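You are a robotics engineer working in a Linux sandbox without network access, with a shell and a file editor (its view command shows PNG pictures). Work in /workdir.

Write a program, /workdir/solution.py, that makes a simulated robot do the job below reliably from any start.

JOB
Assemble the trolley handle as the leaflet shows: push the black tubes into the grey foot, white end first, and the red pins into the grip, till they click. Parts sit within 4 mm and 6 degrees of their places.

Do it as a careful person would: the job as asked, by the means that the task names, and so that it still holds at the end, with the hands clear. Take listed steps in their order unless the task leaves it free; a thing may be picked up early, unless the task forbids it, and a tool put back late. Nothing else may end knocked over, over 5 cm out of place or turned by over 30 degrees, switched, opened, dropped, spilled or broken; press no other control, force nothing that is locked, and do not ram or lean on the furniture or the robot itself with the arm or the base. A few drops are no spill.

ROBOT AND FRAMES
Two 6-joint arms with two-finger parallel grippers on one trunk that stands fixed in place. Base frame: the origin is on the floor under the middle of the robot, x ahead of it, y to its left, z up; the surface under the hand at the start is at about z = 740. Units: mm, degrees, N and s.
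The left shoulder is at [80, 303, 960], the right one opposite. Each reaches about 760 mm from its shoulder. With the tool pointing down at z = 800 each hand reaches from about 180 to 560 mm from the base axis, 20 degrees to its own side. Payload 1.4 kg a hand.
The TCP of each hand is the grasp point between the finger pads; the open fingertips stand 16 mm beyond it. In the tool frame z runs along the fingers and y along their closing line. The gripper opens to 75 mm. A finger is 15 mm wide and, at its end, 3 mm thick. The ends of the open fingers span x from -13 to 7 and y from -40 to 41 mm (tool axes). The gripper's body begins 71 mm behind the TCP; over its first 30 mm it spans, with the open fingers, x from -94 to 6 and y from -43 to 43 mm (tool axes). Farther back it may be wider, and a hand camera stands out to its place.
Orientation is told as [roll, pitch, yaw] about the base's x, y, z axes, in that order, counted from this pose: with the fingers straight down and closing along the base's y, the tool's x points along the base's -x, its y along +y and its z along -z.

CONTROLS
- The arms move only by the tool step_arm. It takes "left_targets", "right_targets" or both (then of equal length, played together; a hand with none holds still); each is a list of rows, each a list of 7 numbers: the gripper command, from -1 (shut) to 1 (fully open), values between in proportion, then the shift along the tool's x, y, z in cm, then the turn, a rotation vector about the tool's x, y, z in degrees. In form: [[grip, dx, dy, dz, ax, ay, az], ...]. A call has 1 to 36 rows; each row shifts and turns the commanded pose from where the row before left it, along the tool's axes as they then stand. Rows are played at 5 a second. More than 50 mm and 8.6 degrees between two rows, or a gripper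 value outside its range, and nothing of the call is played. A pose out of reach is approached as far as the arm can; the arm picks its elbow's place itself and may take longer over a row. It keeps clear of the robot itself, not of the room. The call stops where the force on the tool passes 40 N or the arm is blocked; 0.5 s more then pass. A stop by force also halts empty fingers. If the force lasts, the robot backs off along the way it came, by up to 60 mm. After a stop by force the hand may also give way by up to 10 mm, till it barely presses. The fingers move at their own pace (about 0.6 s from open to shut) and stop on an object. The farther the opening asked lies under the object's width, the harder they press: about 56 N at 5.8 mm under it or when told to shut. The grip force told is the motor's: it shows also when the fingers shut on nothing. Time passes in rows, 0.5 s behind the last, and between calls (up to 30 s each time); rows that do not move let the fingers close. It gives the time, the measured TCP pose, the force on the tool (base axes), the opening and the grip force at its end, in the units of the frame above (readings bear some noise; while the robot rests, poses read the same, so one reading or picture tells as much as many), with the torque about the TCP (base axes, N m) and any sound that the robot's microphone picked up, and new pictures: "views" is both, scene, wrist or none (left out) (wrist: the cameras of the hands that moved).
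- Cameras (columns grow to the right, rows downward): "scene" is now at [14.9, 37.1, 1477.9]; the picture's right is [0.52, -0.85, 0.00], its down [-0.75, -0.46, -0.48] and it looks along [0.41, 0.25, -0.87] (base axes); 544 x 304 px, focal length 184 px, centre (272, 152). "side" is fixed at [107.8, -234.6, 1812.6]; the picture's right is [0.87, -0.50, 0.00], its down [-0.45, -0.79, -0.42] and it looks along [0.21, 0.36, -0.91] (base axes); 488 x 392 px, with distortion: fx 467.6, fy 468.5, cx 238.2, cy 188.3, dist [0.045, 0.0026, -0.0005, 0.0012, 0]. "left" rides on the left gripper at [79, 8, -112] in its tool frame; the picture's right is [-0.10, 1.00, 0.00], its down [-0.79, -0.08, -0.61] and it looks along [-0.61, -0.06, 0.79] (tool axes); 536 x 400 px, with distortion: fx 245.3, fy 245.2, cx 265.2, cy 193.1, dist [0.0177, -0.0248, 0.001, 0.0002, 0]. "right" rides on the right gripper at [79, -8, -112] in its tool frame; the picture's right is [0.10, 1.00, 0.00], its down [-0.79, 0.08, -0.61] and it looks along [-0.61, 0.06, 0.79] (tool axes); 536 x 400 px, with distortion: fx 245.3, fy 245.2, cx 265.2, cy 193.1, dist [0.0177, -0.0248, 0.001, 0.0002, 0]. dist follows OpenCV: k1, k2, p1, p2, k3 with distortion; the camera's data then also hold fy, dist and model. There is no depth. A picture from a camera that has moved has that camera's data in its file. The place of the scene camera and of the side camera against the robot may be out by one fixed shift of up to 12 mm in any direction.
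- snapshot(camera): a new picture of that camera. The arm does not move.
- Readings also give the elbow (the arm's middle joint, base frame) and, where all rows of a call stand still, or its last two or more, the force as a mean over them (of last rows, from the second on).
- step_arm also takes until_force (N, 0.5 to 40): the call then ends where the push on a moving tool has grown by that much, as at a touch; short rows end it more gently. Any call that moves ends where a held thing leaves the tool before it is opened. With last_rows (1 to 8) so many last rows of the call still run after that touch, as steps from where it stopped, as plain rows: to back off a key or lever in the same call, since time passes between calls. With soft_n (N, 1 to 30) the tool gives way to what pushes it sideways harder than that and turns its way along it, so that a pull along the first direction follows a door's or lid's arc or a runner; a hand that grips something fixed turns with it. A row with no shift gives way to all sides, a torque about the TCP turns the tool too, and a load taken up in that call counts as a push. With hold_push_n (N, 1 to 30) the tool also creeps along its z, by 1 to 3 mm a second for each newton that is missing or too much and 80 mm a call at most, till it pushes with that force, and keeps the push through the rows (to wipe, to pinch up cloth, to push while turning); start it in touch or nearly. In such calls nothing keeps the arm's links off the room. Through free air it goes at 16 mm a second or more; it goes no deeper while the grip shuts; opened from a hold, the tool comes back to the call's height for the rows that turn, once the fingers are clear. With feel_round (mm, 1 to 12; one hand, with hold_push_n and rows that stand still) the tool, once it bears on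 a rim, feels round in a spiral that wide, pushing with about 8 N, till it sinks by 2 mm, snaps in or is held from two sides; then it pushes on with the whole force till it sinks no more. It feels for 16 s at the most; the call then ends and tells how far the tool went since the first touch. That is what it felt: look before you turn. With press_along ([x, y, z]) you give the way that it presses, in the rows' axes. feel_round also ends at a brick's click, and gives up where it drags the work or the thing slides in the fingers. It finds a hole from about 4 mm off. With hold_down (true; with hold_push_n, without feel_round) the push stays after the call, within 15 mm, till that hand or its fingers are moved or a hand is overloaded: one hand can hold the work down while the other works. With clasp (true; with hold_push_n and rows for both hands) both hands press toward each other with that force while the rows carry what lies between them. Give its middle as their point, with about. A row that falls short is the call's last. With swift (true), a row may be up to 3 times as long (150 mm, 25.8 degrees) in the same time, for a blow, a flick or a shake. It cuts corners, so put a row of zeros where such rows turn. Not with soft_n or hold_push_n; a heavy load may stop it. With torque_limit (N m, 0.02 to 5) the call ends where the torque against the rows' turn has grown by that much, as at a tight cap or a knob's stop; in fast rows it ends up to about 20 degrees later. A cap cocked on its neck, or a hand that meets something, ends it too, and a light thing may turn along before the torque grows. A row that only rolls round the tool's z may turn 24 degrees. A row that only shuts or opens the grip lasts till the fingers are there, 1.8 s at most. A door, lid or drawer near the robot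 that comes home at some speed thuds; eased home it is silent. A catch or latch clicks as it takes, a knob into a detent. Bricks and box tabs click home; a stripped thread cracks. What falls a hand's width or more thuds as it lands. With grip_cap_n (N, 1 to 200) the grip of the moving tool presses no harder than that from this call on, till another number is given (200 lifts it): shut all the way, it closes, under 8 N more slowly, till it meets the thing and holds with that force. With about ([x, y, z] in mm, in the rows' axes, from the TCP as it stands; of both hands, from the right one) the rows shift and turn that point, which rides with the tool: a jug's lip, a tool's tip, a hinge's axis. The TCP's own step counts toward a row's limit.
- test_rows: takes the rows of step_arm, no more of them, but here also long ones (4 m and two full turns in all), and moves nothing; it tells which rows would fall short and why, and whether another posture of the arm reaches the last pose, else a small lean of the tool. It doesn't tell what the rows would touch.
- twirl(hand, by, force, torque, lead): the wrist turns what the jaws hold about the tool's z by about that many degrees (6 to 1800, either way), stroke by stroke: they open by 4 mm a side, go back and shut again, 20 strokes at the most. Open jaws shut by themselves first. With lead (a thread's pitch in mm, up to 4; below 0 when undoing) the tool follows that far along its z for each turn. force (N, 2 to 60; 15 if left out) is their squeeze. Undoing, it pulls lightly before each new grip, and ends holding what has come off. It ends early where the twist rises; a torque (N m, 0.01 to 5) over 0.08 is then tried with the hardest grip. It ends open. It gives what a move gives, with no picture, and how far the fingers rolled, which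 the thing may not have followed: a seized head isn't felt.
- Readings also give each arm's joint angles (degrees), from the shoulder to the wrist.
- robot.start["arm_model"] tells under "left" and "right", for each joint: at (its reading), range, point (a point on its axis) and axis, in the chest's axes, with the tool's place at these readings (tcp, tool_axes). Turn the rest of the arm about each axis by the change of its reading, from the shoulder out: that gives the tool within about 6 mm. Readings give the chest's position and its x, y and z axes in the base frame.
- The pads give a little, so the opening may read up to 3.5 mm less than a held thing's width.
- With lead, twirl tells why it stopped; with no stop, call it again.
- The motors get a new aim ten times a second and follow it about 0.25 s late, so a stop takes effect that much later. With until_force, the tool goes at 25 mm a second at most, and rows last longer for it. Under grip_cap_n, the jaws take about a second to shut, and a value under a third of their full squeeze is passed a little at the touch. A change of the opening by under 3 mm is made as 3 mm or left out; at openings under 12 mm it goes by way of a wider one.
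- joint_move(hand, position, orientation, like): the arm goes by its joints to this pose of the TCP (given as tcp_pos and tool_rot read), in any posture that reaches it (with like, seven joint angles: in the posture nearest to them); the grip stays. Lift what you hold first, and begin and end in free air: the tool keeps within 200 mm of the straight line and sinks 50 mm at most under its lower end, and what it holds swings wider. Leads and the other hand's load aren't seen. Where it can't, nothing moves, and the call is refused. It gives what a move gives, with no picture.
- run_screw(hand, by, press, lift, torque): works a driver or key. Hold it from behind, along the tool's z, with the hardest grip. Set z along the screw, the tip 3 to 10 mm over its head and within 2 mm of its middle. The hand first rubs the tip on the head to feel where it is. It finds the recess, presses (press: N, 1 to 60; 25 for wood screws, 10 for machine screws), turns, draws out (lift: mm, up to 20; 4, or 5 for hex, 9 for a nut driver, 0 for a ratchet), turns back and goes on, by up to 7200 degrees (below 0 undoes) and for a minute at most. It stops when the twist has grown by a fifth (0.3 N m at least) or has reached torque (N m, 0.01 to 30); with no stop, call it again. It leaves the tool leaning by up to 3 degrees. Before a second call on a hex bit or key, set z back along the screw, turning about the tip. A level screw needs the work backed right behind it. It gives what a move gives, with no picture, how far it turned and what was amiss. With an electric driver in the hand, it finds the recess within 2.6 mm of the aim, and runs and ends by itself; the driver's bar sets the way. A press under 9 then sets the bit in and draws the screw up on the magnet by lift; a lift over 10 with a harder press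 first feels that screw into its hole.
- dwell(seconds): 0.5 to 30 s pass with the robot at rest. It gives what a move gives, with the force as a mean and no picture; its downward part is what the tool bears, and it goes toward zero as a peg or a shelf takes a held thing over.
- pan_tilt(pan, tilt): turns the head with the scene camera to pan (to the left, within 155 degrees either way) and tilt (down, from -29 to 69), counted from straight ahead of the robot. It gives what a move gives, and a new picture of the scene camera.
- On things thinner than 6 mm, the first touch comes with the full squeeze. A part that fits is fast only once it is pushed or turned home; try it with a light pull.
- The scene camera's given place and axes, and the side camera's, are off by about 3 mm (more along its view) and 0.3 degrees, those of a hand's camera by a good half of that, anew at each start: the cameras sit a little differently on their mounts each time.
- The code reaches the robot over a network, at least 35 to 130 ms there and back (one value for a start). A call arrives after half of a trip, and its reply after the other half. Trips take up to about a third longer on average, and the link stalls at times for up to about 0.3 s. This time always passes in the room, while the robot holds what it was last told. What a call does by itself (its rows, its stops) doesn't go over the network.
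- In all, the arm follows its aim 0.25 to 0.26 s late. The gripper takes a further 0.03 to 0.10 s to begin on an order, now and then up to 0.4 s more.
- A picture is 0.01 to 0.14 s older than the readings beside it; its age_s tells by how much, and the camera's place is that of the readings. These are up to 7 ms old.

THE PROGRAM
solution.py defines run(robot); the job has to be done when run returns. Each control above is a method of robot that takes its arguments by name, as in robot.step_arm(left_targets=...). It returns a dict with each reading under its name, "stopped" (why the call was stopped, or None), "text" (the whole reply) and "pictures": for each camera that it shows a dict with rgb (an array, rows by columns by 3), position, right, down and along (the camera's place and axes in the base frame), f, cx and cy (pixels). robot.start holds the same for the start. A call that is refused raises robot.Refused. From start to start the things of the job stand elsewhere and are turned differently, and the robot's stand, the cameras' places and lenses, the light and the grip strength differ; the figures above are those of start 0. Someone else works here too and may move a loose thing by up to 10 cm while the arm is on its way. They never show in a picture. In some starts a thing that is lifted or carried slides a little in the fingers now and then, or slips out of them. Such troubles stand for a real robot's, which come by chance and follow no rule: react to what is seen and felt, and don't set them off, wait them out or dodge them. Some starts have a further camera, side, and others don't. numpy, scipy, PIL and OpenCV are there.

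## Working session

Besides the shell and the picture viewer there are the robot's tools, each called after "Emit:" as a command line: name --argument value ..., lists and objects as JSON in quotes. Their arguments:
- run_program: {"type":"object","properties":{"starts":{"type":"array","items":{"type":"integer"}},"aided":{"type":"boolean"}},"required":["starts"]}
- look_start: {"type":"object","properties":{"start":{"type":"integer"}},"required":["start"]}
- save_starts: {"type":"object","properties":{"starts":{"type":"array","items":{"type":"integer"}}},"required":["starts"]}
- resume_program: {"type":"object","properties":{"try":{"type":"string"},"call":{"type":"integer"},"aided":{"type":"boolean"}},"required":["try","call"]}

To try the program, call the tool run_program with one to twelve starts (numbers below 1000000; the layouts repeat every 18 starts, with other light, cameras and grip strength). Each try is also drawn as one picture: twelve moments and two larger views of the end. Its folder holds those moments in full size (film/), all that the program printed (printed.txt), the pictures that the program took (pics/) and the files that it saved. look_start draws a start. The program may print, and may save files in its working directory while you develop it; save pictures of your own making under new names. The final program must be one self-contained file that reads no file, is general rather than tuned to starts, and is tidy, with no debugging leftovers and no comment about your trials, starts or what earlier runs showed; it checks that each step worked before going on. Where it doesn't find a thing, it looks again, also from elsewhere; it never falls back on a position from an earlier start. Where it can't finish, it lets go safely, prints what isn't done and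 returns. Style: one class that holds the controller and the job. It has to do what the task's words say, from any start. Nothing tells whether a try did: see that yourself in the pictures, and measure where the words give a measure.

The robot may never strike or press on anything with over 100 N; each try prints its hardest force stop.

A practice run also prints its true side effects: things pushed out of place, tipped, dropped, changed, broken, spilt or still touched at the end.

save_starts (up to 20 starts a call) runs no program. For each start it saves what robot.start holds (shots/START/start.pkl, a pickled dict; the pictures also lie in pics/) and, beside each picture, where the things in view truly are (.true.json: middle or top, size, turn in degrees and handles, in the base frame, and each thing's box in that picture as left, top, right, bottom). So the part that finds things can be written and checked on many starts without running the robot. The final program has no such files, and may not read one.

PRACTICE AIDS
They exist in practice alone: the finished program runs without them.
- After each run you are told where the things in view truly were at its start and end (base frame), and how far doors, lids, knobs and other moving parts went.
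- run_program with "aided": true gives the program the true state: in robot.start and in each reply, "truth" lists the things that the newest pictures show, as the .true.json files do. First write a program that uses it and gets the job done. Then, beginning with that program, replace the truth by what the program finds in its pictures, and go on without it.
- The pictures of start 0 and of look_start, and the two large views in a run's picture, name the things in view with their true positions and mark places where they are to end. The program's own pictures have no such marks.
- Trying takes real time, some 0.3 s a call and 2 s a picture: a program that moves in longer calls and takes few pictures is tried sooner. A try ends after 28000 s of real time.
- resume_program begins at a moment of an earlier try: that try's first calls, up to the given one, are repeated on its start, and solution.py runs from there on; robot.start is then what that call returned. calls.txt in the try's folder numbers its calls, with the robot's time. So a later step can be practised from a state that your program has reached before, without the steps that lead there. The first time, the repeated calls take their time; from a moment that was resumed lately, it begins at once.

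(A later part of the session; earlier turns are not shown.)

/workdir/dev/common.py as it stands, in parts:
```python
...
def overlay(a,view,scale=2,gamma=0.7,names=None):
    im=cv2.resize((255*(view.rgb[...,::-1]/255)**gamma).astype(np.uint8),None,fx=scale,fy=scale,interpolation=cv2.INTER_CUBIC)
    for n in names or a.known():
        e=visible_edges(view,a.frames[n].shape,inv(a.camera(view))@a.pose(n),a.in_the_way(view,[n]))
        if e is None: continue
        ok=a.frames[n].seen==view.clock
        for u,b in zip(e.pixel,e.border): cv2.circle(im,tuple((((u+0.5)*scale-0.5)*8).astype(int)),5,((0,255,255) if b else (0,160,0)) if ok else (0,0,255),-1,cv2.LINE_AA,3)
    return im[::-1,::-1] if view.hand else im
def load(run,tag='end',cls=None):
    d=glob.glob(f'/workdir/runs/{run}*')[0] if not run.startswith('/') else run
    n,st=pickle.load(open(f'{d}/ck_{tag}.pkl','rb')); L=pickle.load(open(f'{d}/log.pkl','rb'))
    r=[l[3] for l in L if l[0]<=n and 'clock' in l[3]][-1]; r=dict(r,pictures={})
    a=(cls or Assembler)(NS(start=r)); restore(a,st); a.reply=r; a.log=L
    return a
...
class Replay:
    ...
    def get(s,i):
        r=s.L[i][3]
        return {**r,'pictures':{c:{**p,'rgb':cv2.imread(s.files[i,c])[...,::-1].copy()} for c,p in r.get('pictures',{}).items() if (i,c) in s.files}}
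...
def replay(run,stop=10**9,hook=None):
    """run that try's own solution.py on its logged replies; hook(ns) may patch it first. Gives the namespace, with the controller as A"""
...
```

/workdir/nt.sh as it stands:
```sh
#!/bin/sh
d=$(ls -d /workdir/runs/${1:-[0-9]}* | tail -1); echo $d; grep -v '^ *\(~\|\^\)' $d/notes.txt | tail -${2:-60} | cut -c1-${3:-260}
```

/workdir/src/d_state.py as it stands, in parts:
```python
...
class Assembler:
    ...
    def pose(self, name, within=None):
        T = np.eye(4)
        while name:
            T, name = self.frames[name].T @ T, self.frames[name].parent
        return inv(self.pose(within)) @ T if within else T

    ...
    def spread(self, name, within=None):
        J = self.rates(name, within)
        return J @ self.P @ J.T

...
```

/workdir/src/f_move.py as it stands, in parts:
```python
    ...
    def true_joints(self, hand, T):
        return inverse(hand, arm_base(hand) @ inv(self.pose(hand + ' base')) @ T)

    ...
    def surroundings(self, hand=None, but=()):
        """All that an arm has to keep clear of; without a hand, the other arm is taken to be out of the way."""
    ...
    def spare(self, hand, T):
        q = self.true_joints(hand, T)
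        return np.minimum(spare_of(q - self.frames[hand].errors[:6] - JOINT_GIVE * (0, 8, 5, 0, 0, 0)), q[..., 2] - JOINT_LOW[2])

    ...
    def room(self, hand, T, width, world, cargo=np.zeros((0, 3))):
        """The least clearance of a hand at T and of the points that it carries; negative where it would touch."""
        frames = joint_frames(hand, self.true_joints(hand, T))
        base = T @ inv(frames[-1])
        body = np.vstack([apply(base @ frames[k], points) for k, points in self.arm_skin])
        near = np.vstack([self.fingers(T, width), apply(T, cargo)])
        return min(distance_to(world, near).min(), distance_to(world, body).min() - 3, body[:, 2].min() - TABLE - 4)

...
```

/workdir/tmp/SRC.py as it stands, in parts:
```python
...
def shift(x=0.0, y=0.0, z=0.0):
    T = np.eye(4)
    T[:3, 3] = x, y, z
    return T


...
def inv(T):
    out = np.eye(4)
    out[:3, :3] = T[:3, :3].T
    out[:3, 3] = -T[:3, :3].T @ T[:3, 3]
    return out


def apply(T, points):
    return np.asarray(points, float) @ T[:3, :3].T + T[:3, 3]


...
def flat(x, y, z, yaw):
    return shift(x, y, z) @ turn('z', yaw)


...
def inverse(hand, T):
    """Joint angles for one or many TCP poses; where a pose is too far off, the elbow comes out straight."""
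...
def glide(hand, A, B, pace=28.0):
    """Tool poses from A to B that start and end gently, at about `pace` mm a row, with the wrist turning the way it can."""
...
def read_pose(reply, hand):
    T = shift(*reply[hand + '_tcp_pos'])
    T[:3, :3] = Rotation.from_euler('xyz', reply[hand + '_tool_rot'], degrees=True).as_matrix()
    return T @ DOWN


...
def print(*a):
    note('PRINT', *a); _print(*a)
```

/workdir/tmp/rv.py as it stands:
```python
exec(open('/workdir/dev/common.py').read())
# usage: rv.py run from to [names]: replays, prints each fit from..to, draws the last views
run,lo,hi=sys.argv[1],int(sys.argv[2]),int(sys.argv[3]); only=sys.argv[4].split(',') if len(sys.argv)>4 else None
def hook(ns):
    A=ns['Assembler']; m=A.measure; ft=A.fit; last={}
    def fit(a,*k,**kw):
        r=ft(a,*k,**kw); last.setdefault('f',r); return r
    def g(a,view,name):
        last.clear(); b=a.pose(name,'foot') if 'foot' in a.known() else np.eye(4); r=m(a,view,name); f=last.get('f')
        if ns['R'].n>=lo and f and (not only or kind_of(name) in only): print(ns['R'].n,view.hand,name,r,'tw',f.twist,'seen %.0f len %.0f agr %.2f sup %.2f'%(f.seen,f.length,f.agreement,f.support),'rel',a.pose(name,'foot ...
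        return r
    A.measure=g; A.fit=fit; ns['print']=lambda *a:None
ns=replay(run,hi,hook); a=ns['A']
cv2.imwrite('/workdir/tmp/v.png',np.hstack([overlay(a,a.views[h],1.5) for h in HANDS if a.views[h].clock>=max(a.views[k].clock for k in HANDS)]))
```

View /workdir/tmp/leaf.png

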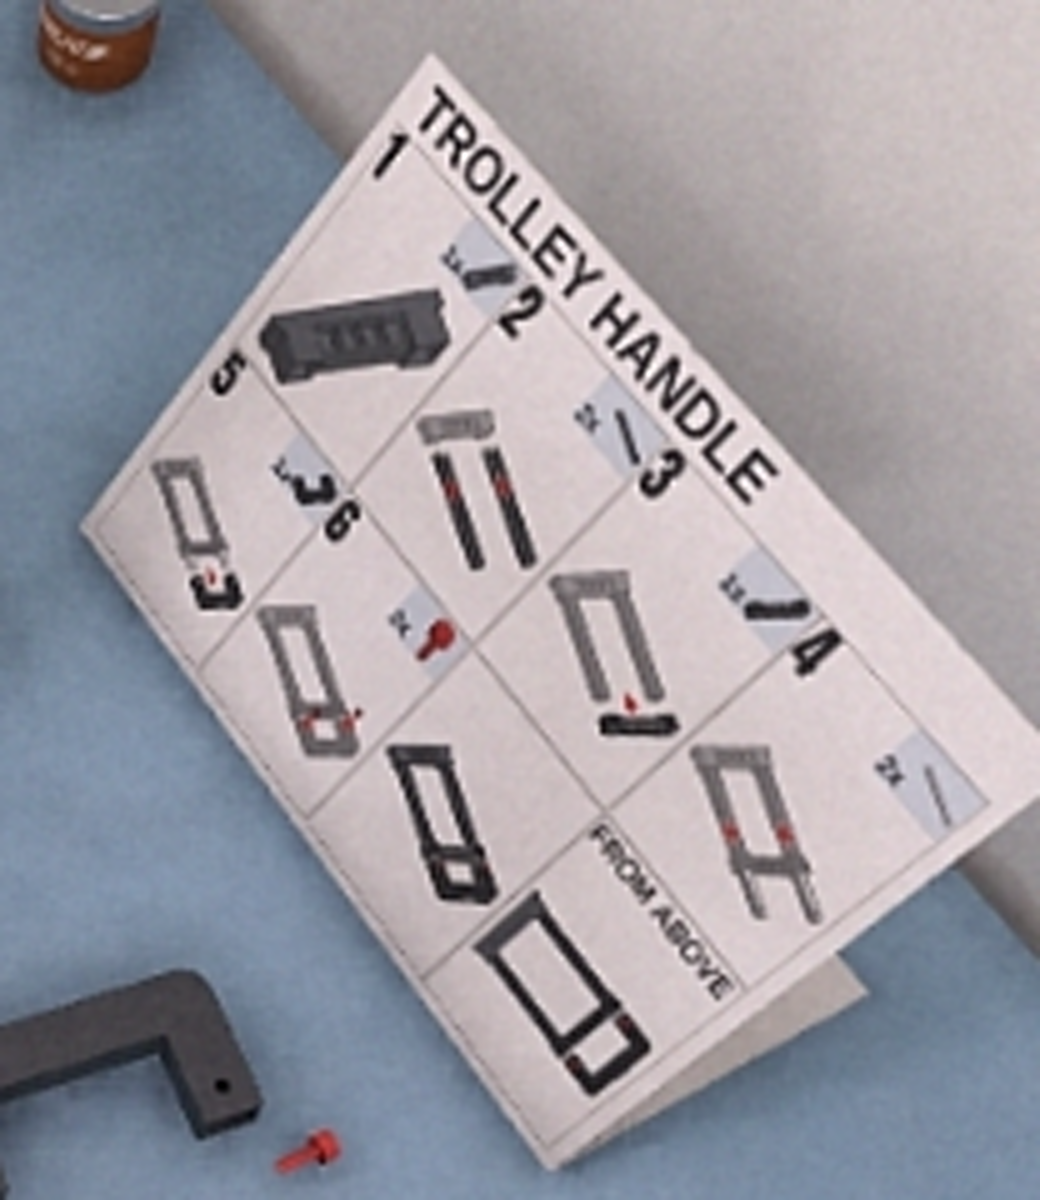

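```bash
cd /workdir && ls runs/026_start3 | head -30; ./nt.sh 026_start3 150 220
```

```text
calls.txt
ck_bezel.pkl
ck_end.pkl
ck_foot.pkl
ck_outer1.pkl
ck_outer2.pkl
ck_survey.pkl
film
film.png
log.pkl
notes.txt
pics
printed.txt
solution.py
/workdir/runs/026_start3
[235 376s] release left
[238 380s] search
[238 380s] join outer 2 65.0
[238 380s] grasp left foot
[254 398s] snap_home outer 2 65.0
shove 0 18 [271] off [ 0.6  2.4 -0.7] rot [0.6 0.5 0.4] FR [-3.2, -1.1, -0.3] FL [0.1, 0.4, 12.4] w 35.5 0.0
shove 0 24 [272] off [ 0.6  2.4 -0.7] rot [0.6 0.5 0.4] FR [-2.2, -0.5, -0.2] FL [-3.6, 2.0, 13.6] w 35.5 0.0
shove 0 29 [273] off [ 0.6  2.4 -0.7] rot [0.6 0.5 0.4] FR [-1.1, -0.4, 0.8] FL [3.2, 1.2, 12.6] w 35.5 0.0
PRINT Trouble: stopped in row 14 (right hand): the arm was blocked; the commanded pose is now the measured one
[274 432s] recover
[274 432s] release right
[276 435s] release left
[279 440s] search
[279 440s] join outer 2 65.0
[279 440s] grasp left foot
[295 458s] snap_home outer 2 65.0
shove 0 18 [309] off [ 0.7  3.  -0.9] rot [0.5 0.5 0.4] FR [-0.8, -1.6, -0.1] FL [-0.8, 0.3, 12.6] w 35.5 0.0 heard: snap
[311 480s] release left
CK outer2 call 314 t 484.8
[314 485s] join bezel 0
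[314 485s] fetch bezel
[314 485s] shift_part left bezel
[316 490s] grasp left bezel
[342 524s] release left
[348 535s] grasp right bezel
[364 556s] grasp left foot
[379 577s] engage bezel 0
     true [  -3.4 -251.3   11. ] yaw -7.0 -7.0 z [750.0, 777.0] [740.0, 767.0] est [  -2.  -249.7   12.4] sd [0.39, 0.39, 0.39, 0.29, 0.23, 0.15]
     true [  -1.8 -240.     0. ] yaw -7.0 -7.0 z [740.0, 766.0] [740.0, 766.0] est [  -0.8 -238.3    1.2] sd [0.36, 0.54, 0.37, 0.28, 0.23, 0.15]
     true [  -0.9 -238.9    0. ] yaw -7.0 -7.0 z [740.0, 766.0] [740.0, 766.0] est [  -0.  -238.4    0.7] sd [0.36, 0.51, 0.36, 0.27, 0.23, 0.14]
shove 18 0 [393] off [-1.9 19.7  3.5] rot [-0.3 -0.1  0.3] FR [-1.7, -2.2, 0.1] FL [1.2, 0.7, 16.3] w 35.5 25.2
shove 13 0.3 [394] off [-2.1 19.3  2.8] rot [-1.   0.5  0.4] FR [-1.6, -2.6, 0.9] FL [-1.3, 0.4, 15.4] w 35.5 25.2
     true [  -2.1 -237.     2. ] yaw -7.0 -7.0 z [741.0, 769.0] [740.0, 766.0] est [  -1.5 -234.3    2.5] sd [0.37, 0.55, 0.38, 0.29, 0.26, 0.16]
shove 27 0 [396] off [-1.1 24.6  0.6] rot [0.3 0.2 0.2] FR [2.0, 1.5, -0.3] FL [-0.8, 0.0, 15.4] w 35.5 25.2
     true [  -3.9 -239.3    0. ] yaw -7.0 -7.0 z [740.0, 766.0] [740.0, 766.0] est [  -2.7 -239.1    0.6] sd [0.36, 0.54, 0.37, 0.29, 0.26, 0.16]
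     true [  -1.8 -240.     0. ] yaw -7.0 -7.0 z [740.0, 766.0] [740.0, 766.0] est [  -0.3 -239.3    0.3] sd [0.35, 0.42, 0.36, 0.28, 0.23, 0.14]
shove 18 0 [404] off [-1.1 19.6  3.5] rot [ 0.3 -0.1  0.2] FR [-1.8, -2.5, 0.0] FL [-1.3, 0.3, 16.1] w 35.5 25.2
shove 13 0.3 [405] off [-0.3 18.5  2.5] rot [-0.8  0.3  0.4] FR [1.9, -0.8, 0.1] FL [-1.0, 1.2, 14.6] w 35.5 25.2
     true [  -0.1 -236.8    2. ] yaw -7.0 -7.0 z [741.0, 769.0] [740.0, 766.0] est [   1.1 -233.8    2.4] sd [0.36, 0.53, 0.37, 0.3, 0.26, 0.16]
shove 27 0 [407] off [-0.7 24.1  0.5] rot [0.7 0.  0.6] FR [2.8, 3.2, -1.5] FL [-0.9, 0.8, 16.1] w 35.5 25.2
     true [  -3.9 -239.3    0. ] yaw -7.0 -7.0 z [740.0, 766.0] [740.0, 766.0] est [  -2.3 -238.6    0.3] sd [0.36, 0.48, 0.37, 0.3, 0.25, 0.16]
     true [  -0.8 -239.9    4. ] yaw -7.0 -7.0 z [744.0, 770.0] [740.0, 766.0] est [   0.1 -238.7    3.8] sd [0.35, 0.51, 0.36, 0.29, 0.23, 0.14]
     true [   0.2 -239.8    3. ] yaw -7.0 -7.0 z [742.0, 769.0] [740.0, 766.0] est [   0.5 -238.5    2.6] sd [0.34, 0.51, 0.35, 0.28, 0.23, 0.14]
shove 18 0 [421] off [-0.3 19.3  4.5] rot [ 0.2 -0.   0. ] FR [-2.3, -3.3, -0.5] FL [1.0, 1.0, 14.9] w 35.5 25.2
shove 13 0.3 [422] off [-0.2 18.2  1.3] rot [-0.8  0.1  0.1] FR [0.8, -0.1, 0.0] FL [1.5, 1.0, 16.5] w 35.5 25.2
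     true [   0.8 -236.7    1. ] yaw -7.0 -7.0 z [740.0, 768.0] [740.0, 766.0] est [   0.7 -233.6    1.1] sd [0.36, 0.54, 0.37, 0.3, 0.26, 0.16]
shove 27 0 [424] off [-1.3 24.7 -0.3] rot [ 0.3 -0.1 -0.1] FR [1.2, 1.0, -0.7] FL [-1.1, -0.2, 15.3] w 35.5 25.2
     true [  -3.7 -240.2    0. ] yaw -7.0 -7.0 z [740.0, 766.0] [740.0, 766.0] est [  -2.7 -239.3   -0.1] sd [0.35, 0.47, 0.36, 0.3, 0.25, 0.15]
     true [  -0.8 -239.9    2. ] yaw -7.0 -7.0 z [741.0, 768.0] [740.0, 766.0] est [   0.3 -239.2    1.1] sd [0.34, 0.38, 0.35, 0.28, 0.23, 0.14]
     true [   2.1 -238.5    1. ] yaw -7.0 -7.0 z [741.0, 767.0] [740.0, 766.0] est [   2.4 -237.6    0.7] sd [0.34, 0.44, 0.35, 0.28, 0.23, 0.14]
     true [   0.3 -240.8    0. ] yaw -7.0 -7.0 z [740.0, 766.0] [740.0, 766.0] est [   1.  -239.6   -0.3] sd [0.34, 0.42, 0.35, 0.27, 0.23, 0.14]
shove 18 0 [449] off [ 1.9 20.   2.8] rot [ 0. -0.  0.] FR [-1.9, -2.9, 0.5] FL [0.4, 0.8, 15.3] w 35.5 25.2
shove 13 0.3 [450] off [ 1.8 19.4  2.3] rot [-0.9  0.   0.2] FR [-1.1, -2.2, -0.3] FL [-4.0, 1.5, 15.7] w 35.5 25.2
     true [   3.  -237.4    3. ] yaw -7.0 -7.0 z [743.0, 770.0] [740.0, 766.0] est [   3.2 -234.6    2.5] sd [0.36, 0.53, 0.4, 0.3, 0.27, 0.16]
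shove 27 0 [452] off [-0.4 25.8 -0.8] rot [0.5 0.1 0.3] FR [1.2, 1.4, -1.1] FL [-2.0, 1.0, 15.0] w 35.5 25.2
     true [  -2.6 -241.1    0. ] yaw -7.0 -7.0 z [740.0, 766.0] [740.0, 766.0] est [  -1.9 -240.5   -0.6] sd [0.35, 0.41, 0.36, 0.29, 0.25, 0.15]
     true [  -1.6 -241.     3. ] yaw -7.0 -7.0 z [743.0, 769.0] [740.0, 766.0] est [  -1.  -239.1    2.3] sd [0.34, 0.48, 0.36, 0.28, 0.23, 0.14]
     true [  -1.6 -241.     2. ] yaw -7.0 -7.0 z [742.0, 769.0] [740.0, 766.0] est [  -1.5 -239.3    1.3] sd [0.34, 0.45, 0.38, 0.27, 0.23, 0.14]
shove 18 0 [466] off [-2.1 19.5  2.5] rot [ 0.2  0.1 -0.1] FR [-2.4, -2.0, -0.7] FL [-2.1, 1.6, 14.6] w 35.5 25.2
shove 13 0.3 [467] off [-1.4 15.   0.3] rot [-0.1  0.2  0.3] FR [0.4, -0.4, -0.5] FL [0.8, 1.1, 16.1] w 35.5 25.2
shove 7 0.8 [468] off [-0.6  9.1  0.1] rot [ 0.1 -0.3 -0.3] FR [1.1, 1.2, -0.7] FL [-3.9, 2.6, 15.4] w 35.5 25.2
     true [  -0.4 -226.7    0. ] yaw -8.0 -7.0 z [740.0, 767.0] [740.0, 766.0] est [  -0.4 -224.4   -0.5] sd [0.36, 0.54, 0.37, 0.3, 0.26, 0.16]
[469 690s] slide bezel 0 2
shove 2 1.5 [470] off [0.2 0.9 0.2] rot [ 1.2 -0.2 -0.1] FR [2.7, 0.5, -0.9] FL [-0.6, 1.1, 15.4] w 35.5 25.2
[470 693s] push_home bezel 0
shove 0 5 [471] off [-0.8  0.4 -0.1] rot [ 0.8 -0.3  0.1] FR [-2.0, -3.6, -1.7] FL [-0.1, 1.7, 19.8] w 35.5 25.2
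     true [  -0.5 -217.7    0. ] yaw -7.0 -7.0 z [740.0, 767.0] [740.0, 766.0] est [  -0.3 -216.2   -0.4] sd [0.35, 0.53, 0.37, 0.31, 0.26, 0.16]
[472 696s] release right
[475 701s] release left
CK bezel call 478 t 706.4
[478 706s] join inner 1 -65.0
[478 706s] fetch inner 1
[481 710s] grasp right inner 1
[497 731s] grasp left foot
[512 752s] engage inner 1 -65.0
     true [ -66.9 -373.9    7. ] yaw -7.0 -7.0 z [748.0, 771.0] [740.0, 766.0] est [ -65.2 -375.6    5.9] sd [0.8, 3.12, 0.65, 0.26, 0.51, 0.21]
     true [ -67.  -364.9    2. ] yaw -7.0 -7.0 z [748.0, 761.0] [740.0, 766.0] est [ -65.4 -366.9    1.4] sd [0.69, 3.07, 0.6, 0.27, 0.51, 0.2]
     true [ -65.9 -365.8    1. ] yaw -7.0 -7.0 z [747.0, 761.0] [740.0, 766.0] est [ -65.1 -368.3    1.3] sd [0.68, 2.88, 0.57, 0.24, 0.52, 0.2]
shove 226 0 [526] off [  0.  227.8   0.6] rot [ 0.1  0.2 -0.1] FR [-1.7, -1.0, 0.4] FL [-0.8, 0.8, 14.6] w 35.5 20.2
shove 221 0.3 [527] off [ -0.2 223.2   0.2] rot [ 0.   0.3 -0.5] FR [-0.9, -0.8, -0.1] FL [-2.0, 0.4, 15.1] w 35.5 20.2
shove 215 0.8 [528] off [ -1.1 216.3  -0.2] rot [-0.1  0.3 -0.1] FR [-0.3, -0.3, -0.6] FL [2.0, -1.9, 15.9] w 35.5 20.2
     true [ -67.  -348.8    1. ] yaw -7.0 -7.0 z [747.0, 762.0] [740.0, 766.0] est [ -66.1 -351.2    0.7] sd [0.64, 2.92, 0.59, 0.31, 0.56, 0.2]
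[529 773s] slide inner 1 -65.0 146.09727714258585
shove 171 1.5 [530] off [ -0.8 172.6   0.5] rot [ 0.1  0.1 -0.2] FR [0.4, 0.0, -1.4] FL [-1.1, 0.5, 16.2] w 35.5 20.2
shove 146 1.5 [531] off [ -1.  149.3   0.6] rot [-0.2  0.2 -0.4] FR [-1.1, -1.0, -0.6] FL [-4.2, 0.6, 15.4] w 35.5 20.2
[531 781s] release right
[534 786s] grasp right inner 1
[543 797s] slide inner 1 -65.0 2
shove 108 1.5 [544] off [  0.8 106.2   7.9] rot [ 1.  -0.1 -0.3] FR [-1.3, -0.3, 1.3] FL [-1.5, 0.9, 14.7] w 35.5 20.2
shove 61 1.5 [545] off [-0.1 61.4  7.9] rot [ 1.2 -0.1 -0.3] FR [-1.5, -0.5, -0.3] FL [-0.5, -0.3, 15.4] w 35.5 20.2
shove 16 1.5 [546] off [ 0.7 21.7  4.9] rot [ 0.4  0.1 -0.3] FR [-0.9, -1.2, -1.3] FL [0.3, 0.4, 14.6] w 35.5 20.2
shove 2 1.5 [547] off [0.9 7.2 4.6] rot [ 0.2  0.1 -0.3] FR [0.7, -0.2, -2.1] FL [0.8, 0.3, 15.2] w 35.5 20.2
shove 2 1.5 [548] off [1.1 7.5 4.8] rot [ 0.3 -0.1 -0.4] FR [-0.4, -2.1, -0.8] FL [-1.9, 0.0, 15.8] w 35.5 20.2
     true [ -65.9 -136.     0. ] yaw -8.0 -7.0 z [746.0, 760.0] [740.0, 766.0] est [ -64.1 -143.3    3.5] sd [0.81, 7.75, 18.91, 8.09, 0.54, 0.43]
shove 2 4.5 [550] off [1.3 8.9 3.7] rot [ 0.3 -0.3 -0.7] FR [0.3, -1.5, 0.7] FL [0.1, -1.0, 16.6] w 35.5 20.2
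     true [ -65.9 -136.     0. ] yaw -8.0 -7.0 z [746.0, 760.0] [740.0, 766.0] est [ -64.5 -143.6    3.4] sd [0.94, 10.89, 26.23, 11.18, 0.58, 0.48]
shove 2 7.5 [552] off [1.4 9.1 4.1] rot [ 0.3 -0.2 -0.7] FR [-1.7, -2.7, -0.4] FL [0.3, -0.2, 17.6] w 35.5 20.2
     true [ -65.9 -136.     0. ] yaw -8.0 -7.0 z [746.0, 761.0] [740.0, 766.0] est [ -64.8 -143.9    3.6] sd [1.04, 13.3, 31.91, 13.59, 0.61, 0.51]
shove 2 10.5 [554] off [2.2 8.3 3.9] rot [ 0.2 -0.2 -0.6] FR [-0.3, -1.5, -2.2] FL [-0.9, 0.9, 16.5] w 35.5 20.2
     true [ -63.4 -138.2    0. ] yaw -8.0 -8.0 z [746.0, 761.0] [740.0, 766.0] est [ -64.6 -143.5    3.4] sd [1.14, 15.35, 36.73, 15.63, 0.64, 0.55]
shove 2 13.5 [556] off [2.5 8.  3.7] rot [ 0.1 -0.2 -0.6] FR [0.1, -1.0, -1.3] FL [-4.1, 1.5, 15.9] w 35.5 20.2
     true [ -64.4 -138.3    0. ] yaw -8.0 -8.0 z [746.0, 761.0] [740.0, 766.0] est [ -64.5 -143.4    3.3] sd [1.23, 17.15, 40.98, 17.43, 0.67, 0.59]
shove 2 16.5 [558] off [2.7 8.1 4.3] rot [ 0.2  0.1 -0.6] FR [-1.2, -2.1, -2.2] FL [-1.2, 0.7, 15.8] w 35.5 20.2
     true [ -64.5 -137.3    0. ] yaw -8.0 -8.0 z [746.0, 761.0] [740.0, 766.0] est [ -64.  -143.1    3.6] sd [1.32, 18.77, 44.83, 19.07, 0.7, 0.62]
shove 2 19.5 [560] off [4.2 8.6 5.2] rot [ 0.6  0.2 -0.9] FR [-2.4, -2.0, 0.4] FL [2.7, 0.1, 15.2] w 35.5 20.2
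     true [ -64.5 -137.3    0. ] yaw -8.0 -8.0 z [746.0, 761.0] [740.0, 766.0] est [ -63.4 -142.9    4.3] sd [1.4, 20.27, 48.37, 20.57, 0.73, 0.65]
PRINT Trouble: the inner 1 sticks
[561 849s] recover
[561 849s] release right
[564 855s] release left
[567 860s] search
[573 870s] join inner 1 -65.0
[573 870s] grasp left foot
[587 887s] grasp right inner 1
PRINT Trouble: the inner 1 has moved
[596 900s] recover
[596 900s] release right
[598 904s] release left
[601 909s] search
[601 909s] join inner 1 -65.0
[601 909s] grasp left foot
[614 924s] grasp right inner 1
PRINT Trouble: the inner 1 has moved
[620 930s] recover
[620 930s] release right
[622 934s] release left
[625 939s] search
[625 939s] join inner 1 -65.0
[625 939s] grasp left foot
[640 956s] grasp right inner 1
PRINT Trouble: the inner 1 has moved
[646 962s] recover
[646 962s] release right
[648 966s] release left
[651 971s] search
[651 971s] join inner 1 -65.0
[651 971s] grasp left foot
[665 987s] grasp right inner 1
PRINT Trouble: the inner 1 has moved
[671 993s] recover
[671 993s] release right
[673 997s] release left
[676 1002s] search
[676 1002s] join inner 1 -65.0
[676 1002s] grasp left foot
[688 1017s] grasp right inner 1
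PRINT Trouble: the inner 1 has moved
PRINT EXC Trouble('the inner 1 has moved') drive:1741 > body:1773 > attempt:1672 > join:1659 > grasp:1272
cpu 66
CK end call 694 t 1023.0
```

```bash
cd /workdir && grep -n -B6 -A8 "no free way" runs/026_start2/notes.txt | cut -c1-200 | head -60; cat dev/mock.py
```

```text
78-[319 497s] release right
79-[322 502s] release left
80-CK bezel call 325 t 507.4
81-[325 507s] join inner 2 -65.0
82-[325 507s] fetch inner 2
83-[327 511s] grasp right inner 2
84:PRINT Trouble: no free way for the right hand
85-[327 511s] recover
86-[327 511s] release right
87-[329 515s] search
88-[329 515s] join inner 2 -65.0
89-[329 515s] fetch inner 2
90-[329 515s] grasp right inner 2
91:PRINT Trouble: no free way for the right hand
92-[329 515s] recover
93-[329 515s] release right
94-[331 518s] search
95-[331 518s] join inner 2 -65.0
96-[331 518s] fetch inner 2
97-[331 518s] grasp right inner 2
98-[343 536s] grasp left foot
99-[352 550s] engage inner 2 -65.0
exec(open('/workdir/dev/common.py').read())
class Mock(Assembler):
    """kinematic stand-in: commands are reached at once, everything is seen."""
    def boot(s):
        s.robot=NS(n=0); s.tests=0
        for h in HANDS:
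            if not hasattr(s.frames[h],'burden'): s.frames[h].burden=None
        return s
    def follow(s,ways,pushes=None):
        s.robot.n+=1
        for h,p in ways.items():
            arm=s.frames[h]; sp=s.spare(h,np.array(p)).min()
            if sp<-3: note('!! spare',h,sp.round(1))
            arm.q=arm.aim=s.joints_for(h,p[-1],np.zeros(6))[0]; arm.load=own_weight(h,joint_frames(h,arm.q)); arm.errors[12:]=0; s.pose_arm(h); s.command[h]=forward(h,arm.q)
            arm.width=(s.grip[h]+1)*37.5 if s.grip[h]>-1 else arm.width
    def settle(s,*a,**k): pass
    def set_jaws(s,h,w):
        s.grip[h]=w/37.5-1; s.frames[h].width=w if w>0 else getattr(s,'next_width',0)
    def best_hold(s,*a):
        h=super().best_hold(*a)
        if h: s.next_width=h.width
        return h
    def look(s,h,first=()):
        s.robot.n+=1; s.reply['clock']+=1
        for n in s.known(): s.frames[n].seen=s.reply['clock']
        return NS(clock=s.reply['clock'])
    def allowed(s,h,poses):
        s.tests+=1; plate=faces_of([BASE_PLATE])
        for T in poses:
            F=joint_frames(h,s.true_joints(h,T))
            if distance_to(plate,apply(F[3],s.arm_skin[1][1])).min()<27 or distance_to(plate,apply(F[6],s.arm_skin[5][1])).min()<20 or s.spare(h,T)<-5: return False
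        return True
```

```bash
cd /workdir && cat > tmp/t.py <<'E'
exec(open('/workdir/dev/common.py').read())
def hook(ns):
    A=ns['Assembler']; tr=A.travel
    def g(a,hand,T):
        try: tr(a,hand,T)
        except ns['Trouble']:
            print('fail',ns['R'].n,a.pose(hand)[:3,3],T[:3,3],a.true_joints(hand,a.pose(hand)),a.true_joints(hand,T),a.frames[hand].width)
            world=a.surroundings(hand); w=a.frames[hand].width
            start=a.pose(hand)
            print('room',[a.room(hand,e,w,world) for e in (start,T)],[a.spare(hand,e) for e in (start,T)])
            for lift in (0,30,70,140,220):
                top=min(start[2,3],T[2,3])+lift
                stops=[start]+[shift(0,0,max(top-P[2,3],0))@P for P in [start,T]]+[T]
                poses=sum([glide(hand,P,Q) for P,Q in zip(stops,stops[1:]) if np.abs(P-Q).max()>1e-3],[])
                print(lift,a.spare(hand,np.array(poses)).min(),min(a.room(hand,P,w,world) for P in poses))
            raise
    A.travel=g; ns['print']=lambda *a:None
ns=replay('026_start2',332,hook)
E
time python3 tmp/t.py
```

```text
fail 327 [447.9  37.5 782.5] [ 349.6 -192.8  817.8] [38.1 78.7 23.8 79.5 88.3 43.1] [  6.6  14.8 130.6  33.8  51.8 -86.5] 39.1
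room [np.float32(5.7765503), np.float32(48.46472)] [np.float64(1.5622344444991008), np.float64(26.684690848602855)]
0 4.384646976934739 1.2711487
30 -8.488823010318319 7.832947
70 -8.488823010318319 10.573975
140 -13.058131044008746 7.2651367
220 -20.3567378461953 6.966797
fail 329 [453.2  38.1 784.3] [ 349.6 -192.8  817.8] [37.8 77.2 26.3 77.2 88.4 43. ] [  6.6  14.8 130.6  33.8  51.8 -86.5] 75.0
room [np.float32(23.601135), np.float32(48.46472)] [np.float64(4.052567698497047), np.float64(26.684690848602855)]
0 6.40616013506855 6.1260986
30 -8.488823010318319 24.501503
70 -8.488823010318319 24.50541
140 -11.958947570973578 24.50647
220 -19.240931187975548 24.506565
real	0m30.475s
user	0m30.275s
sys	0m0.595s
```

```bash
cd /workdir && grep -n "snap_home\|shove 0 \(18\|24\|29\|33\|36\)\|Trouble" runs/026_start[235]/notes.txt | cut -c14-200 | head -50; cat > tmp/t.py <<'E'
exec(open('/workdir/dev/common.py').read())
L=pickle.load(open('/workdir/runs/026_start3/log.pkl','rb'))
for n,name,kw,r in L:
    if 'truth' in r and (224<=n<=233 or 266<=n<=275 or 304<=n<=311 or 138<=n<=146):
        f=[t for t in r['truth'] if t['name']=='handle foot']
        if not f: continue
        f=f[0]; F=flat(*f['centre'],f['yaw'])
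        print(n,f['centre'],f['yaw'],f['foot_top_z'],[(apply(inv(F),t['centre']).round(1).tolist(),t['yaw'],t['foot_top_z']) for t in r['truth'] if t['name']=='outer tube'], apply(inv(F),apply(read_pose(r,'right'),(0,0,16))), 'snap' in r['text'])
E
python3 tmp/t.py
```

```text
t2/notes.txt:29:[129 199s] snap_home outer 1 -65.0
t2/notes.txt:30:shove 0 18 [141] off [0.3 2.8 0. ] rot [ 1.   0.1 -0. ] FR [-1.0, -0.7, 0.2] FL [1.9, -1.1, 18.0] w 35.3 0.0 heard: snap
t2/notes.txt:53:[228 358s] snap_home outer 2 65.0
t2/notes.txt:54:shove 0 18 [243] off [ 1.3  2.  -0.6] rot [ 0.9  0.5 -0. ] FR [-3.6, -1.5, 0.9] FL [1.4, 1.0, 17.2] w 35.3 0.0
t2/notes.txt:55:shove 0 24 [244] off [ 1.3  2.  -0.6] rot [ 0.9  0.5 -0. ] FR [0.2, 0.7, 0.0] FL [0.1, -0.4, 17.0] w 35.3 0.0 heard: snap
t2/notes.txt:84:PRINT Trouble: no free way for the right hand
t2/notes.txt:91:PRINT Trouble: no free way for the right hand
t2/notes.txt:123:shove 0 18 [385] off [ -1.1  11.7 -20.4] rot [-1.9  0.6 -0.3] FR [-1.7, -2.2, -3.4] FL [-0.4, 0.6, 16.3] w 35.3 20.2
t2/notes.txt:125:PRINT Trouble: the inner 2 does not go home
t2/notes.txt:133:PRINT Trouble: the inner 2 has moved
t2/notes.txt:141:PRINT Trouble: the inner 2 has moved
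t2/notes.txt:149:PRINT Trouble: the inner 2 has moved
t2/notes.txt:150:PRINT EXC Trouble('the inner 2 has moved') drive:1741 > body:1773 > attempt:1672 > join:1659 > grasp:1272
t3/notes.txt:24:[97 157s] snap_home outer 1 -65.0
t3/notes.txt:25:shove 0 18 [110] off [-0.2  3.3  0. ] rot [ 0.9 -0.  -0. ] FR [0.5, 0.0, -1.5] FL [-2.0, -0.1, 14.4] w 35.5 0.0 heard: snap
t3/notes.txt:45:[179 282s] snap_home outer 2 65.0
t3/notes.txt:46:shove 0 18 [194] off [ 0.7  1.7 -0.4] rot [ 0.9  0.5 -0.1] FR [-3.3, -0.9, -0.1] FL [-4.5, 1.2, 15.4] w 35.5 0.0
t3/notes.txt:47:shove 0 24 [195] off [ 0.7  1.7 -0.4] rot [ 0.9  0.5 -0.1] FR [-2.9, -0.2, -1.6] FL [-2.4, 1.5, 13.4] w 35.5 0.0
t3/notes.txt:48:shove 0 29 [196] off [ 0.7  1.7 -0.4] rot [ 0.9  0.5 -0.1] FR [-0.6, -0.5, -0.7] FL [1.9, 0.9, 15.5] w 35.5 0.0
t3/notes.txt:49:PRINT Trouble: stopped in row 11 (left hand): the arm was blocked (arm near the other arm); the commanded pose is now the measured one
t3/notes.txt:56:[217 343s] snap_home outer 2 65.0
t3/notes.txt:57:shove 0 18 [230] off [ 0.6  1.5 -0.4] rot [0.8 0.5 0.2] FR [-6.1, -1.8, 0.8] FL [3.1, 0.4, 14.5] w 35.5 0.0
t3/notes.txt:58:shove 0 24 [231] off [ 0.6  1.5 -0.4] rot [0.8 0.5 0.2] FR [1.6, -1.3, -1.1] FL [2.2, 1.1, 14.1] w 35.5 0.0
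t3/notes.txt:59:shove 0 29 [232] off [ 0.6  1.5 -0.4] rot [0.8 0.5 0.2] FR [-5.2, -1.3, 0.3] FL [1.7, -0.5, 14.9] w 35.5 0.0
t3/notes.txt:60:PRINT Trouble: stopped in row 12 (right hand): the arm was blocked; the commanded pose is now the measured one
t3/notes.txt:67:[254 398s] snap_home outer 2 65.0
t3/notes.txt:68:shove 0 18 [271] off [ 0.6  2.4 -0.7] rot [0.6 0.5 0.4] FR [-3.2, -1.1, -0.3] FL [0.1, 0.4, 12.4] w 35.5 0.0
t3/notes.txt:69:shove 0 24 [272] off [ 0.6  2.4 -0.7] rot [0.6 0.5 0.4] FR [-2.2, -0.5, -0.2] FL [-3.6, 2.0, 13.6] w 35.5 0.0
t3/notes.txt:70:shove 0 29 [273] off [ 0.6  2.4 -0.7] rot [0.6 0.5 0.4] FR [-1.1, -0.4, 0.8] FL [3.2, 1.2, 12.6] w 35.5 0.0
t3/notes.txt:71:PRINT Trouble: stopped in row 14 (right hand): the arm was blocked; the commanded pose is now the measured one
t3/notes.txt:78:[295 458s] snap_home outer 2 65.0
t3/notes.txt:79:shove 0 18 [309] off [ 0.7  3.  -0.9] rot [0.5 0.5 0.4] FR [-0.8, -1.6, -0.1] FL [-0.8, 0.3, 12.6] w 35.5 0.0 heard: snap
t3/notes.txt:169:PRINT Trouble: the inner 1 sticks
t3/notes.txt:177:PRINT Trouble: the inner 1 has moved
t3/notes.txt:185:PRINT Trouble: the inner 1 has moved
t3/notes.txt:193:PRINT Trouble: the inner 1 has moved
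t3/notes.txt:201:PRINT Trouble: the inner 1 has moved
t3/notes.txt:209:PRINT Trouble: the inner 1 has moved
t3/notes.txt:210:PRINT EXC Trouble('the inner 1 has moved') drive:1741 > body:1773 > attempt:1672 > join:1659 > grasp:1272
t5/notes.txt:30:[187 242s] snap_home outer 1 -65.0
t5/notes.txt:31:shove 0 18 [203] off [ 0.2  3.1 -0.1] rot [1.  0.1 0.2] FR [-0.3, 0.1, -0.7] FL [-0.8, -1.3, 17.0] w 35.3 0.0 heard: snap
t5/notes.txt:54:[292 409s] snap_home outer 2 65.0
t5/notes.txt:55:shove 0 18 [306] off [ 0.2  2.6 -0. ] rot [0.8 0.5 0.3] FR [0.2, 0.0, 0.2] FL [-2.0, 1.1, 14.5] w 35.3 0.0
t5/notes.txt:56:shove 0 24 [307] off [ 0.2  2.6 -0. ] rot [0.8 0.5 0.3] FR [0.8, 0.0, -0.6] FL [3.0, 0.3, 15.7] w 35.3 0.0
t5/notes.txt:57:shove 0 29 [308] off [ 0.2  2.6 -0. ] rot [0.8 0.5 0.3] FR [-1.0, -0.8, 0.2] FL [0.4, 1.9, 12.9] w 35.3 0.0
t5/notes.txt:58:shove 0 33 [309] off [ 0.2  2.6 -0. ] rot [0.8 0.5 0.3] FR [-1.0, -0.5, -0.3] FL [-0.9, 1.5, 14.0] w 35.3 0.0
t5/notes.txt:59:PRINT Trouble: stopped in row 13 (left hand): the force on the tool passed its limit at 41 N (the readings are from after the stop); the commanded pose is now the measured
t5/notes.txt:66:[331 476s] snap_home outer 2 65.0
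t5/notes.txt:151:PRINT Trouble: the bezel does not find its way in
t5/notes.txt:236:PRINT Trouble: the bezel does not find its way in
138 [494.0, 241.0, 753.0] -5.0 [740.0, 767.0] [([-212.3, -28.6, -4.0], -6.0, [740.0, 758.0]), ([-63.9, -107.0, -2.0], -5.0, [740.0, 763.0])] [-159.2  -98.9   46.8] False
139 [494.0, 241.0, 753.0] -5.0 [740.0, 767.0] [([-212.3, -28.6, -4.0], -6.0, [740.0, 758.0]), ([-63.9, -107.0, -2.0], -5.0, [740.0, 763.0])] [-159.1  -98.8   46.8] FalseTraceback (most recent call last):
  File "/workdir/tmp/t.py", line 8, in <module>
    print(n,f['centre'],f['yaw'],f['foot_top_z'],[(apply(inv(F),t['centre']).round(1).tolist(),t['yaw'],t['foot_top_z']) for t in r['truth'] if t['name']=='outer tube'], apply(inv(F),apply(read_pose(r,'right'),(0,0,16))), 'snap' in r['text'])
                                                                                                                                                                                             ~~~~~~~~~^^^^^^^^^^^
  File "/workdir/tmp/SRC.py", line 170, in read_pose
    T = shift(*reply[hand + '_tcp_pos'])
               ~~~~~^^^^^^^^^^^^^^^^^^^
KeyError: 'right_tcp_pos'
```

```bash
cd /workdir && cat > tmp/t.py <<'E'
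exec(open('/workdir/dev/common.py').read())
L=pickle.load(open('/workdir/runs/026_start3/log.pkl','rb'))
for n,name,kw,r in L:
    if 'truth' in r and 'right_tcp_pos' in r and (192<=n<=197 or 229<=n<=233 or 270<=n<=274 or 307<=n<=310 or 108<=n<=111):
        f=[t for t in r['truth'] if t['name']=='handle foot']
        if not f: continue
        f=f[0]; F=flat(*f['centre'],f['yaw'])
        o=min([t for t in r['truth'] if t['name']=='outer tube'],key=lambda t:abs(apply(inv(F),t['centre'])[0]-(65 if n>150 else -65)))
        rows=kw.get('right_targets')
        print(n,f['centre'],f['yaw'],f['foot_top_z'],apply(inv(F),o['centre']).round(1).tolist(),o['yaw'],o['foot_top_z'], apply(inv(F),apply(read_pose(r,'right'),(0,0,16))), inverse('right',read_pose(r,'right')), 'snap' in r['text'])
print([l[3]['truth'] for l in L if l[0]==230][0][:3])
E
python3 tmp/t.py
```

```text
108 [494.0, 240.0, 753.0] -5.0 [740.0, 766.0] [-64.7, -109.1, -2.0] -5.0 [740.0, 762.0] [ -66.1 -223.3   -2.7] [ 23.9  52.6 107.3 -16.4  43.2  44. ] False
109 [494.0, 240.0, 753.0] -5.0 [740.0, 766.0] [-64.7, -109.1, -2.0] -5.0 [740.0, 762.0] [ -67.1 -213.4   -3.2] [ 25.2  53.2 106.1 -16.5  44.   45.5] False
110 [494.0, 241.0, 753.0] -4.0 [740.0, 766.0] [-65.8, -105.8, 0.0] -4.0 [744.0, 762.0] [ -68.6 -211.9   -3.1] [ 25.4  53.  105.4 -15.3  45.1  45.7] True
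111 [494.0, 241.0, 753.0] -4.0 [740.0, 766.0] [-65.8, -105.8, 0.0] -4.0 [744.0, 762.0] [ -66.7 -231.3    8.6] [ 23.1  49.7 108.  -12.9  44.1  43.2] False
192 [495.0, 241.0, 753.0] -5.0 [740.0, 766.0] [64.6, -107.8, -2.0] -5.0 [740.0, 762.0] [  64.5 -224.    -3.6] [17.2 74.5 56.2 20.3 39.6 34.7] False
193 [495.0, 241.0, 753.0] -5.0 [740.0, 766.0] [65.6, -107.7, -2.0] -4.0 [740.0, 762.0] [  65.5 -215.6    1. ] [18.  74.7 54.8 20.4 40.  35.9] False
194 [495.0, 241.0, 753.0] -4.0 [740.0, 766.0] [63.7, -108.8, -1.0] -5.0 [743.0, 762.0] [  61.3 -217.     3.1] [18.2 73.7 55.4 21.2 41.3 35.4] False
195 [495.0, 242.0, 753.0] -4.0 [740.0, 766.0] [62.7, -108.9, 1.0] -5.0 [744.0, 764.0] [  60.1 -217.6    6.9] [18.6 72.9 55.2 23.1 42.6 34.7] False
196 [495.0, 244.0, 753.0] -3.0 [740.0, 766.0] [62.8, -109.9, 3.0] -4.0 [744.0, 768.0] [  59.2 -219.1   12.7] [19.  72.  54.3 24.7 44.5 34.1] False
197 [495.0, 248.0, 753.0] -3.0 [740.0, 767.0] [61.7, -107.9, -2.0] -4.0 [740.0, 762.0] [  55.4 -213.    10.7] [20.4 71.9 54.4 24.  45.9 33.8] False
229 [494.0, 237.0, 753.0] -4.0 [740.0, 766.0] [64.7, -108.7, -2.0] -4.0 [740.0, 762.0] [  60.3 -214.3   -1. ] [17.8 75.3 54.2 21.3 39.2 35.5] False
230 [494.0, 237.0, 753.0] -4.0 [740.0, 766.0] [64.7, -107.8, 2.0] -4.0 [744.0, 767.0] [  61.2 -213.     6.3] [18.  73.8 55.1 21.4 40.1 35.6] False
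231 [494.0, 238.0, 753.0] -4.0 [740.0, 766.0] [63.7, -107.8, 3.0] -4.0 [744.0, 768.0] [  59.6 -213.8    9.3] [18.3 72.5 56.4 21.5 41.1 35.4] False
232 [494.0, 239.0, 753.0] -3.0 [740.0, 766.0] [61.8, -108.9, 3.0] -5.0 [744.0, 769.0] [  55.7 -216.2   10.3] [18.5 71.6 57.2 21.8 42.5 35.2] False
233 [491.0, 249.0, 755.0] -3.0 [740.0, 769.0] [62.8, -108.9, -4.0] -4.0 [740.0, 763.0] [  56.5 -217.6    5.3] [19.7 70.3 60.5 17.3 44.1 36.1] False
270 [497.0, 225.0, 753.0] -6.0 [740.0, 767.0] [64.8, -109.8, -2.0] -6.0 [740.0, 762.0] [  63.5 -216.3   -0.6] [16.3 72.  60.9 17.7 39.5 35.5] False
271 [497.0, 225.0, 753.0] -6.0 [740.0, 766.0] [64.7, -108.8, 1.0] -6.0 [744.0, 764.0] [  62.1 -214.6    4.6] [16.6 70.2 63.3 16.2 40.5 36.5] False
272 [497.0, 226.0, 753.0] -6.0 [740.0, 766.0] [63.7, -108.9, 3.0] -7.0 [744.0, 768.0] [  60.3 -215.2    7.5] [16.9 68.7 65.5 14.9 41.3 37.1] False
273 [497.0, 227.0, 753.0] -6.0 [740.0, 766.0] [63.6, -107.9, 3.0] -7.0 [744.0, 767.0] [  58.  -214.8    8.1] [17.3 67.4 67.8 13.2 42.5 38.1] False
274 [494.0, 235.0, 754.0] -5.0 [740.0, 769.0] [63.7, -108.9, -1.0] -6.0 [743.0, 763.0] [  55.2 -216.     5.2] [18.4 66.  71.5  7.8 44.  39.5] False
307 [498.0, 231.0, 753.0] -8.0 [740.0, 766.0] [66.8, -108.8, -2.0] -7.0 [740.0, 762.0] [  67.3 -226.3   -2.7] [16.  69.5 67.  13.  40.5 37.1] False
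308 [498.0, 231.0, 753.0] -8.0 [740.0, 766.0] [66.6, -107.8, -2.0] -7.0 [740.0, 762.0] [  66.9 -214.6   -0.2] [17.1 70.1 65.2 12.9 40.8 38.6] False
309 [499.0, 231.0, 753.0] -7.0 [740.0, 766.0] [64.5, -106.9, 0.0] -7.0 [744.0, 762.0] [  61.7 -213.8    3.9] [17.6 68.6 66.7 12.4 42.5 39.2] True
310 [499.0, 231.0, 753.0] -7.0 [740.0, 766.0] [64.5, -106.9, 0.0] -7.0 [744.0, 762.0] [  63.2 -233.4   15.6] [15.4 65.8 69.6 13.9 40.9 36.8] False
[{'name': 'handle foot', 'centre': [494.0, 237.0, 753.0], 'size': [176.0, 26.0, 40.0], 'yaw': -4.0, 'tilt': 90, 'foot_top_z': [740.0, 766.0]}, {'name': 'guide bezel', 'centre': [515.0, 407.0, 753.0], 'size': [168.0, 26.0, 30.0], 'yaw': -31.0, 'tilt': 90, 'foot_top_z': [740.0, 766.0]}, {'name': 'inner tube', 'centre': [300.0, -167.0, 747.0], 'size': [21.0, 13.0, 270.0], 'yaw': 6.0, 'tilt': 90, 'foot_top_z': [740.0, 753.0]}]
```

```bash
cd /workdir && python3 tmp/rv.py 026_start3 484 543 inner 2>&1 | grep "inner 1" | cut -c1-200
```

```text
485 right inner 1 True tw [ 0.3  0.   0.7  0.1  0.1 -0.4] seen 632 len 647 agr 1.00 sup 0.99 rel [-150.9 -418.2   -6.4]
490 right inner 1 True tw [-0.5  0.4  0.2  0.2  0.1  0. ] seen 793 len 802 agr 1.00 sup 0.99 rel [-148.2 -419.1   -6.9]
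494 right inner 1 True tw [-0.2  0.7  0.4  0.1 -0.1  0.1] seen 707 len 775 agr 1.00 sup 0.94 rel [-151.  -422.6   42.8]
497 right inner 1 True tw [-0.1 -3.7  0.2  0.2  0.  -0. ] seen 671 len 758 agr 1.00 sup 0.99 rel [ -65.7 -382.2   27.4]
513 right inner 1 True tw [-0.  -0.5 -0.2 -0.1  0.  -0. ] seen 636 len 755 agr 1.00 sup 0.99 rel [ -64.4 -375.5    6. ]
519 right inner 1 True tw [-0.   0.3 -0.1 -0.1 -0.  -0. ] seen 630 len 730 agr 1.00 sup 1.00 rel [ -65.5 -366.8    1.4]
525 right inner 1 True tw [-0.  -0.2 -0.1 -0.1 -0.   0. ] seen 636 len 759 agr 1.00 sup 1.00 rel [ -65.1 -368.3    1.3]
529 right inner 1 True tw [ 0. -0. -0.  0.  0. -0.] seen 630 len 731 agr 1.00 sup 1.00 rel [ -65.9 -351.2    0.8]
537 right inner 1 True tw [-1.3 -2.9 -1.   0.4 -0.1 -0.9] seen 395 len 491 agr 1.00 sup 0.96 rel [ -65.3 -288.5   -0.1]
541 right inner 1 True tw [-0.4  1.9 -0.7  0.4 -0.1 -0.2] seen 244 len 336 agr 0.85 sup 0.88 rel [ -65.3 -288.1   -0.2]
```

View /workdir/tmp/v.png

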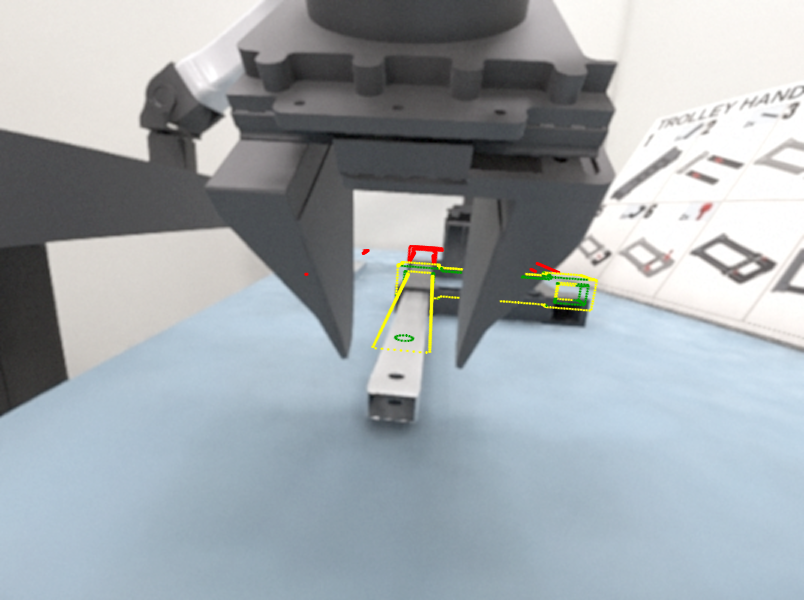

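```bash
cd /workdir && cat > tmp/t.py <<'E'
exec(open('/workdir/dev/common.py').read())
ims=[]
def hook(ns):
    A=ns['Assembler']; st=A.study
    def g(a,hand,first=()):
        v=st(a,hand,first)
        if ns['R'].n in (497,537,541,593) and hand=='right': ims.append(overlay(a,v,1.5)); print(ns['R'].n,a.pose('inner 1','foot')[:3,3],np.sqrt(np.diag(a.spread('inner 1','foot'))))
        return v
    A.study=g; ns['print']=lambda *a:None
ns=replay('026_start3',543,hook)
cv2.imwrite('/workdir/tmp/v.png',np.hstack([i[150:550,150:650] for i in ims]))
E
python3 tmp/t.py
```

```text
497 [ -64.7 -383.    27.3] [0.9 3.4 0.7 0.3 0.5 0.3]
537 [ -65.3 -288.5   -0.1] [0.3 0.9 0.3 0.2 0.3 0.1]
541 [ -65.3 -288.1   -0.2] [0.3 0.9 0.3 0.2 0.3 0.1]
```

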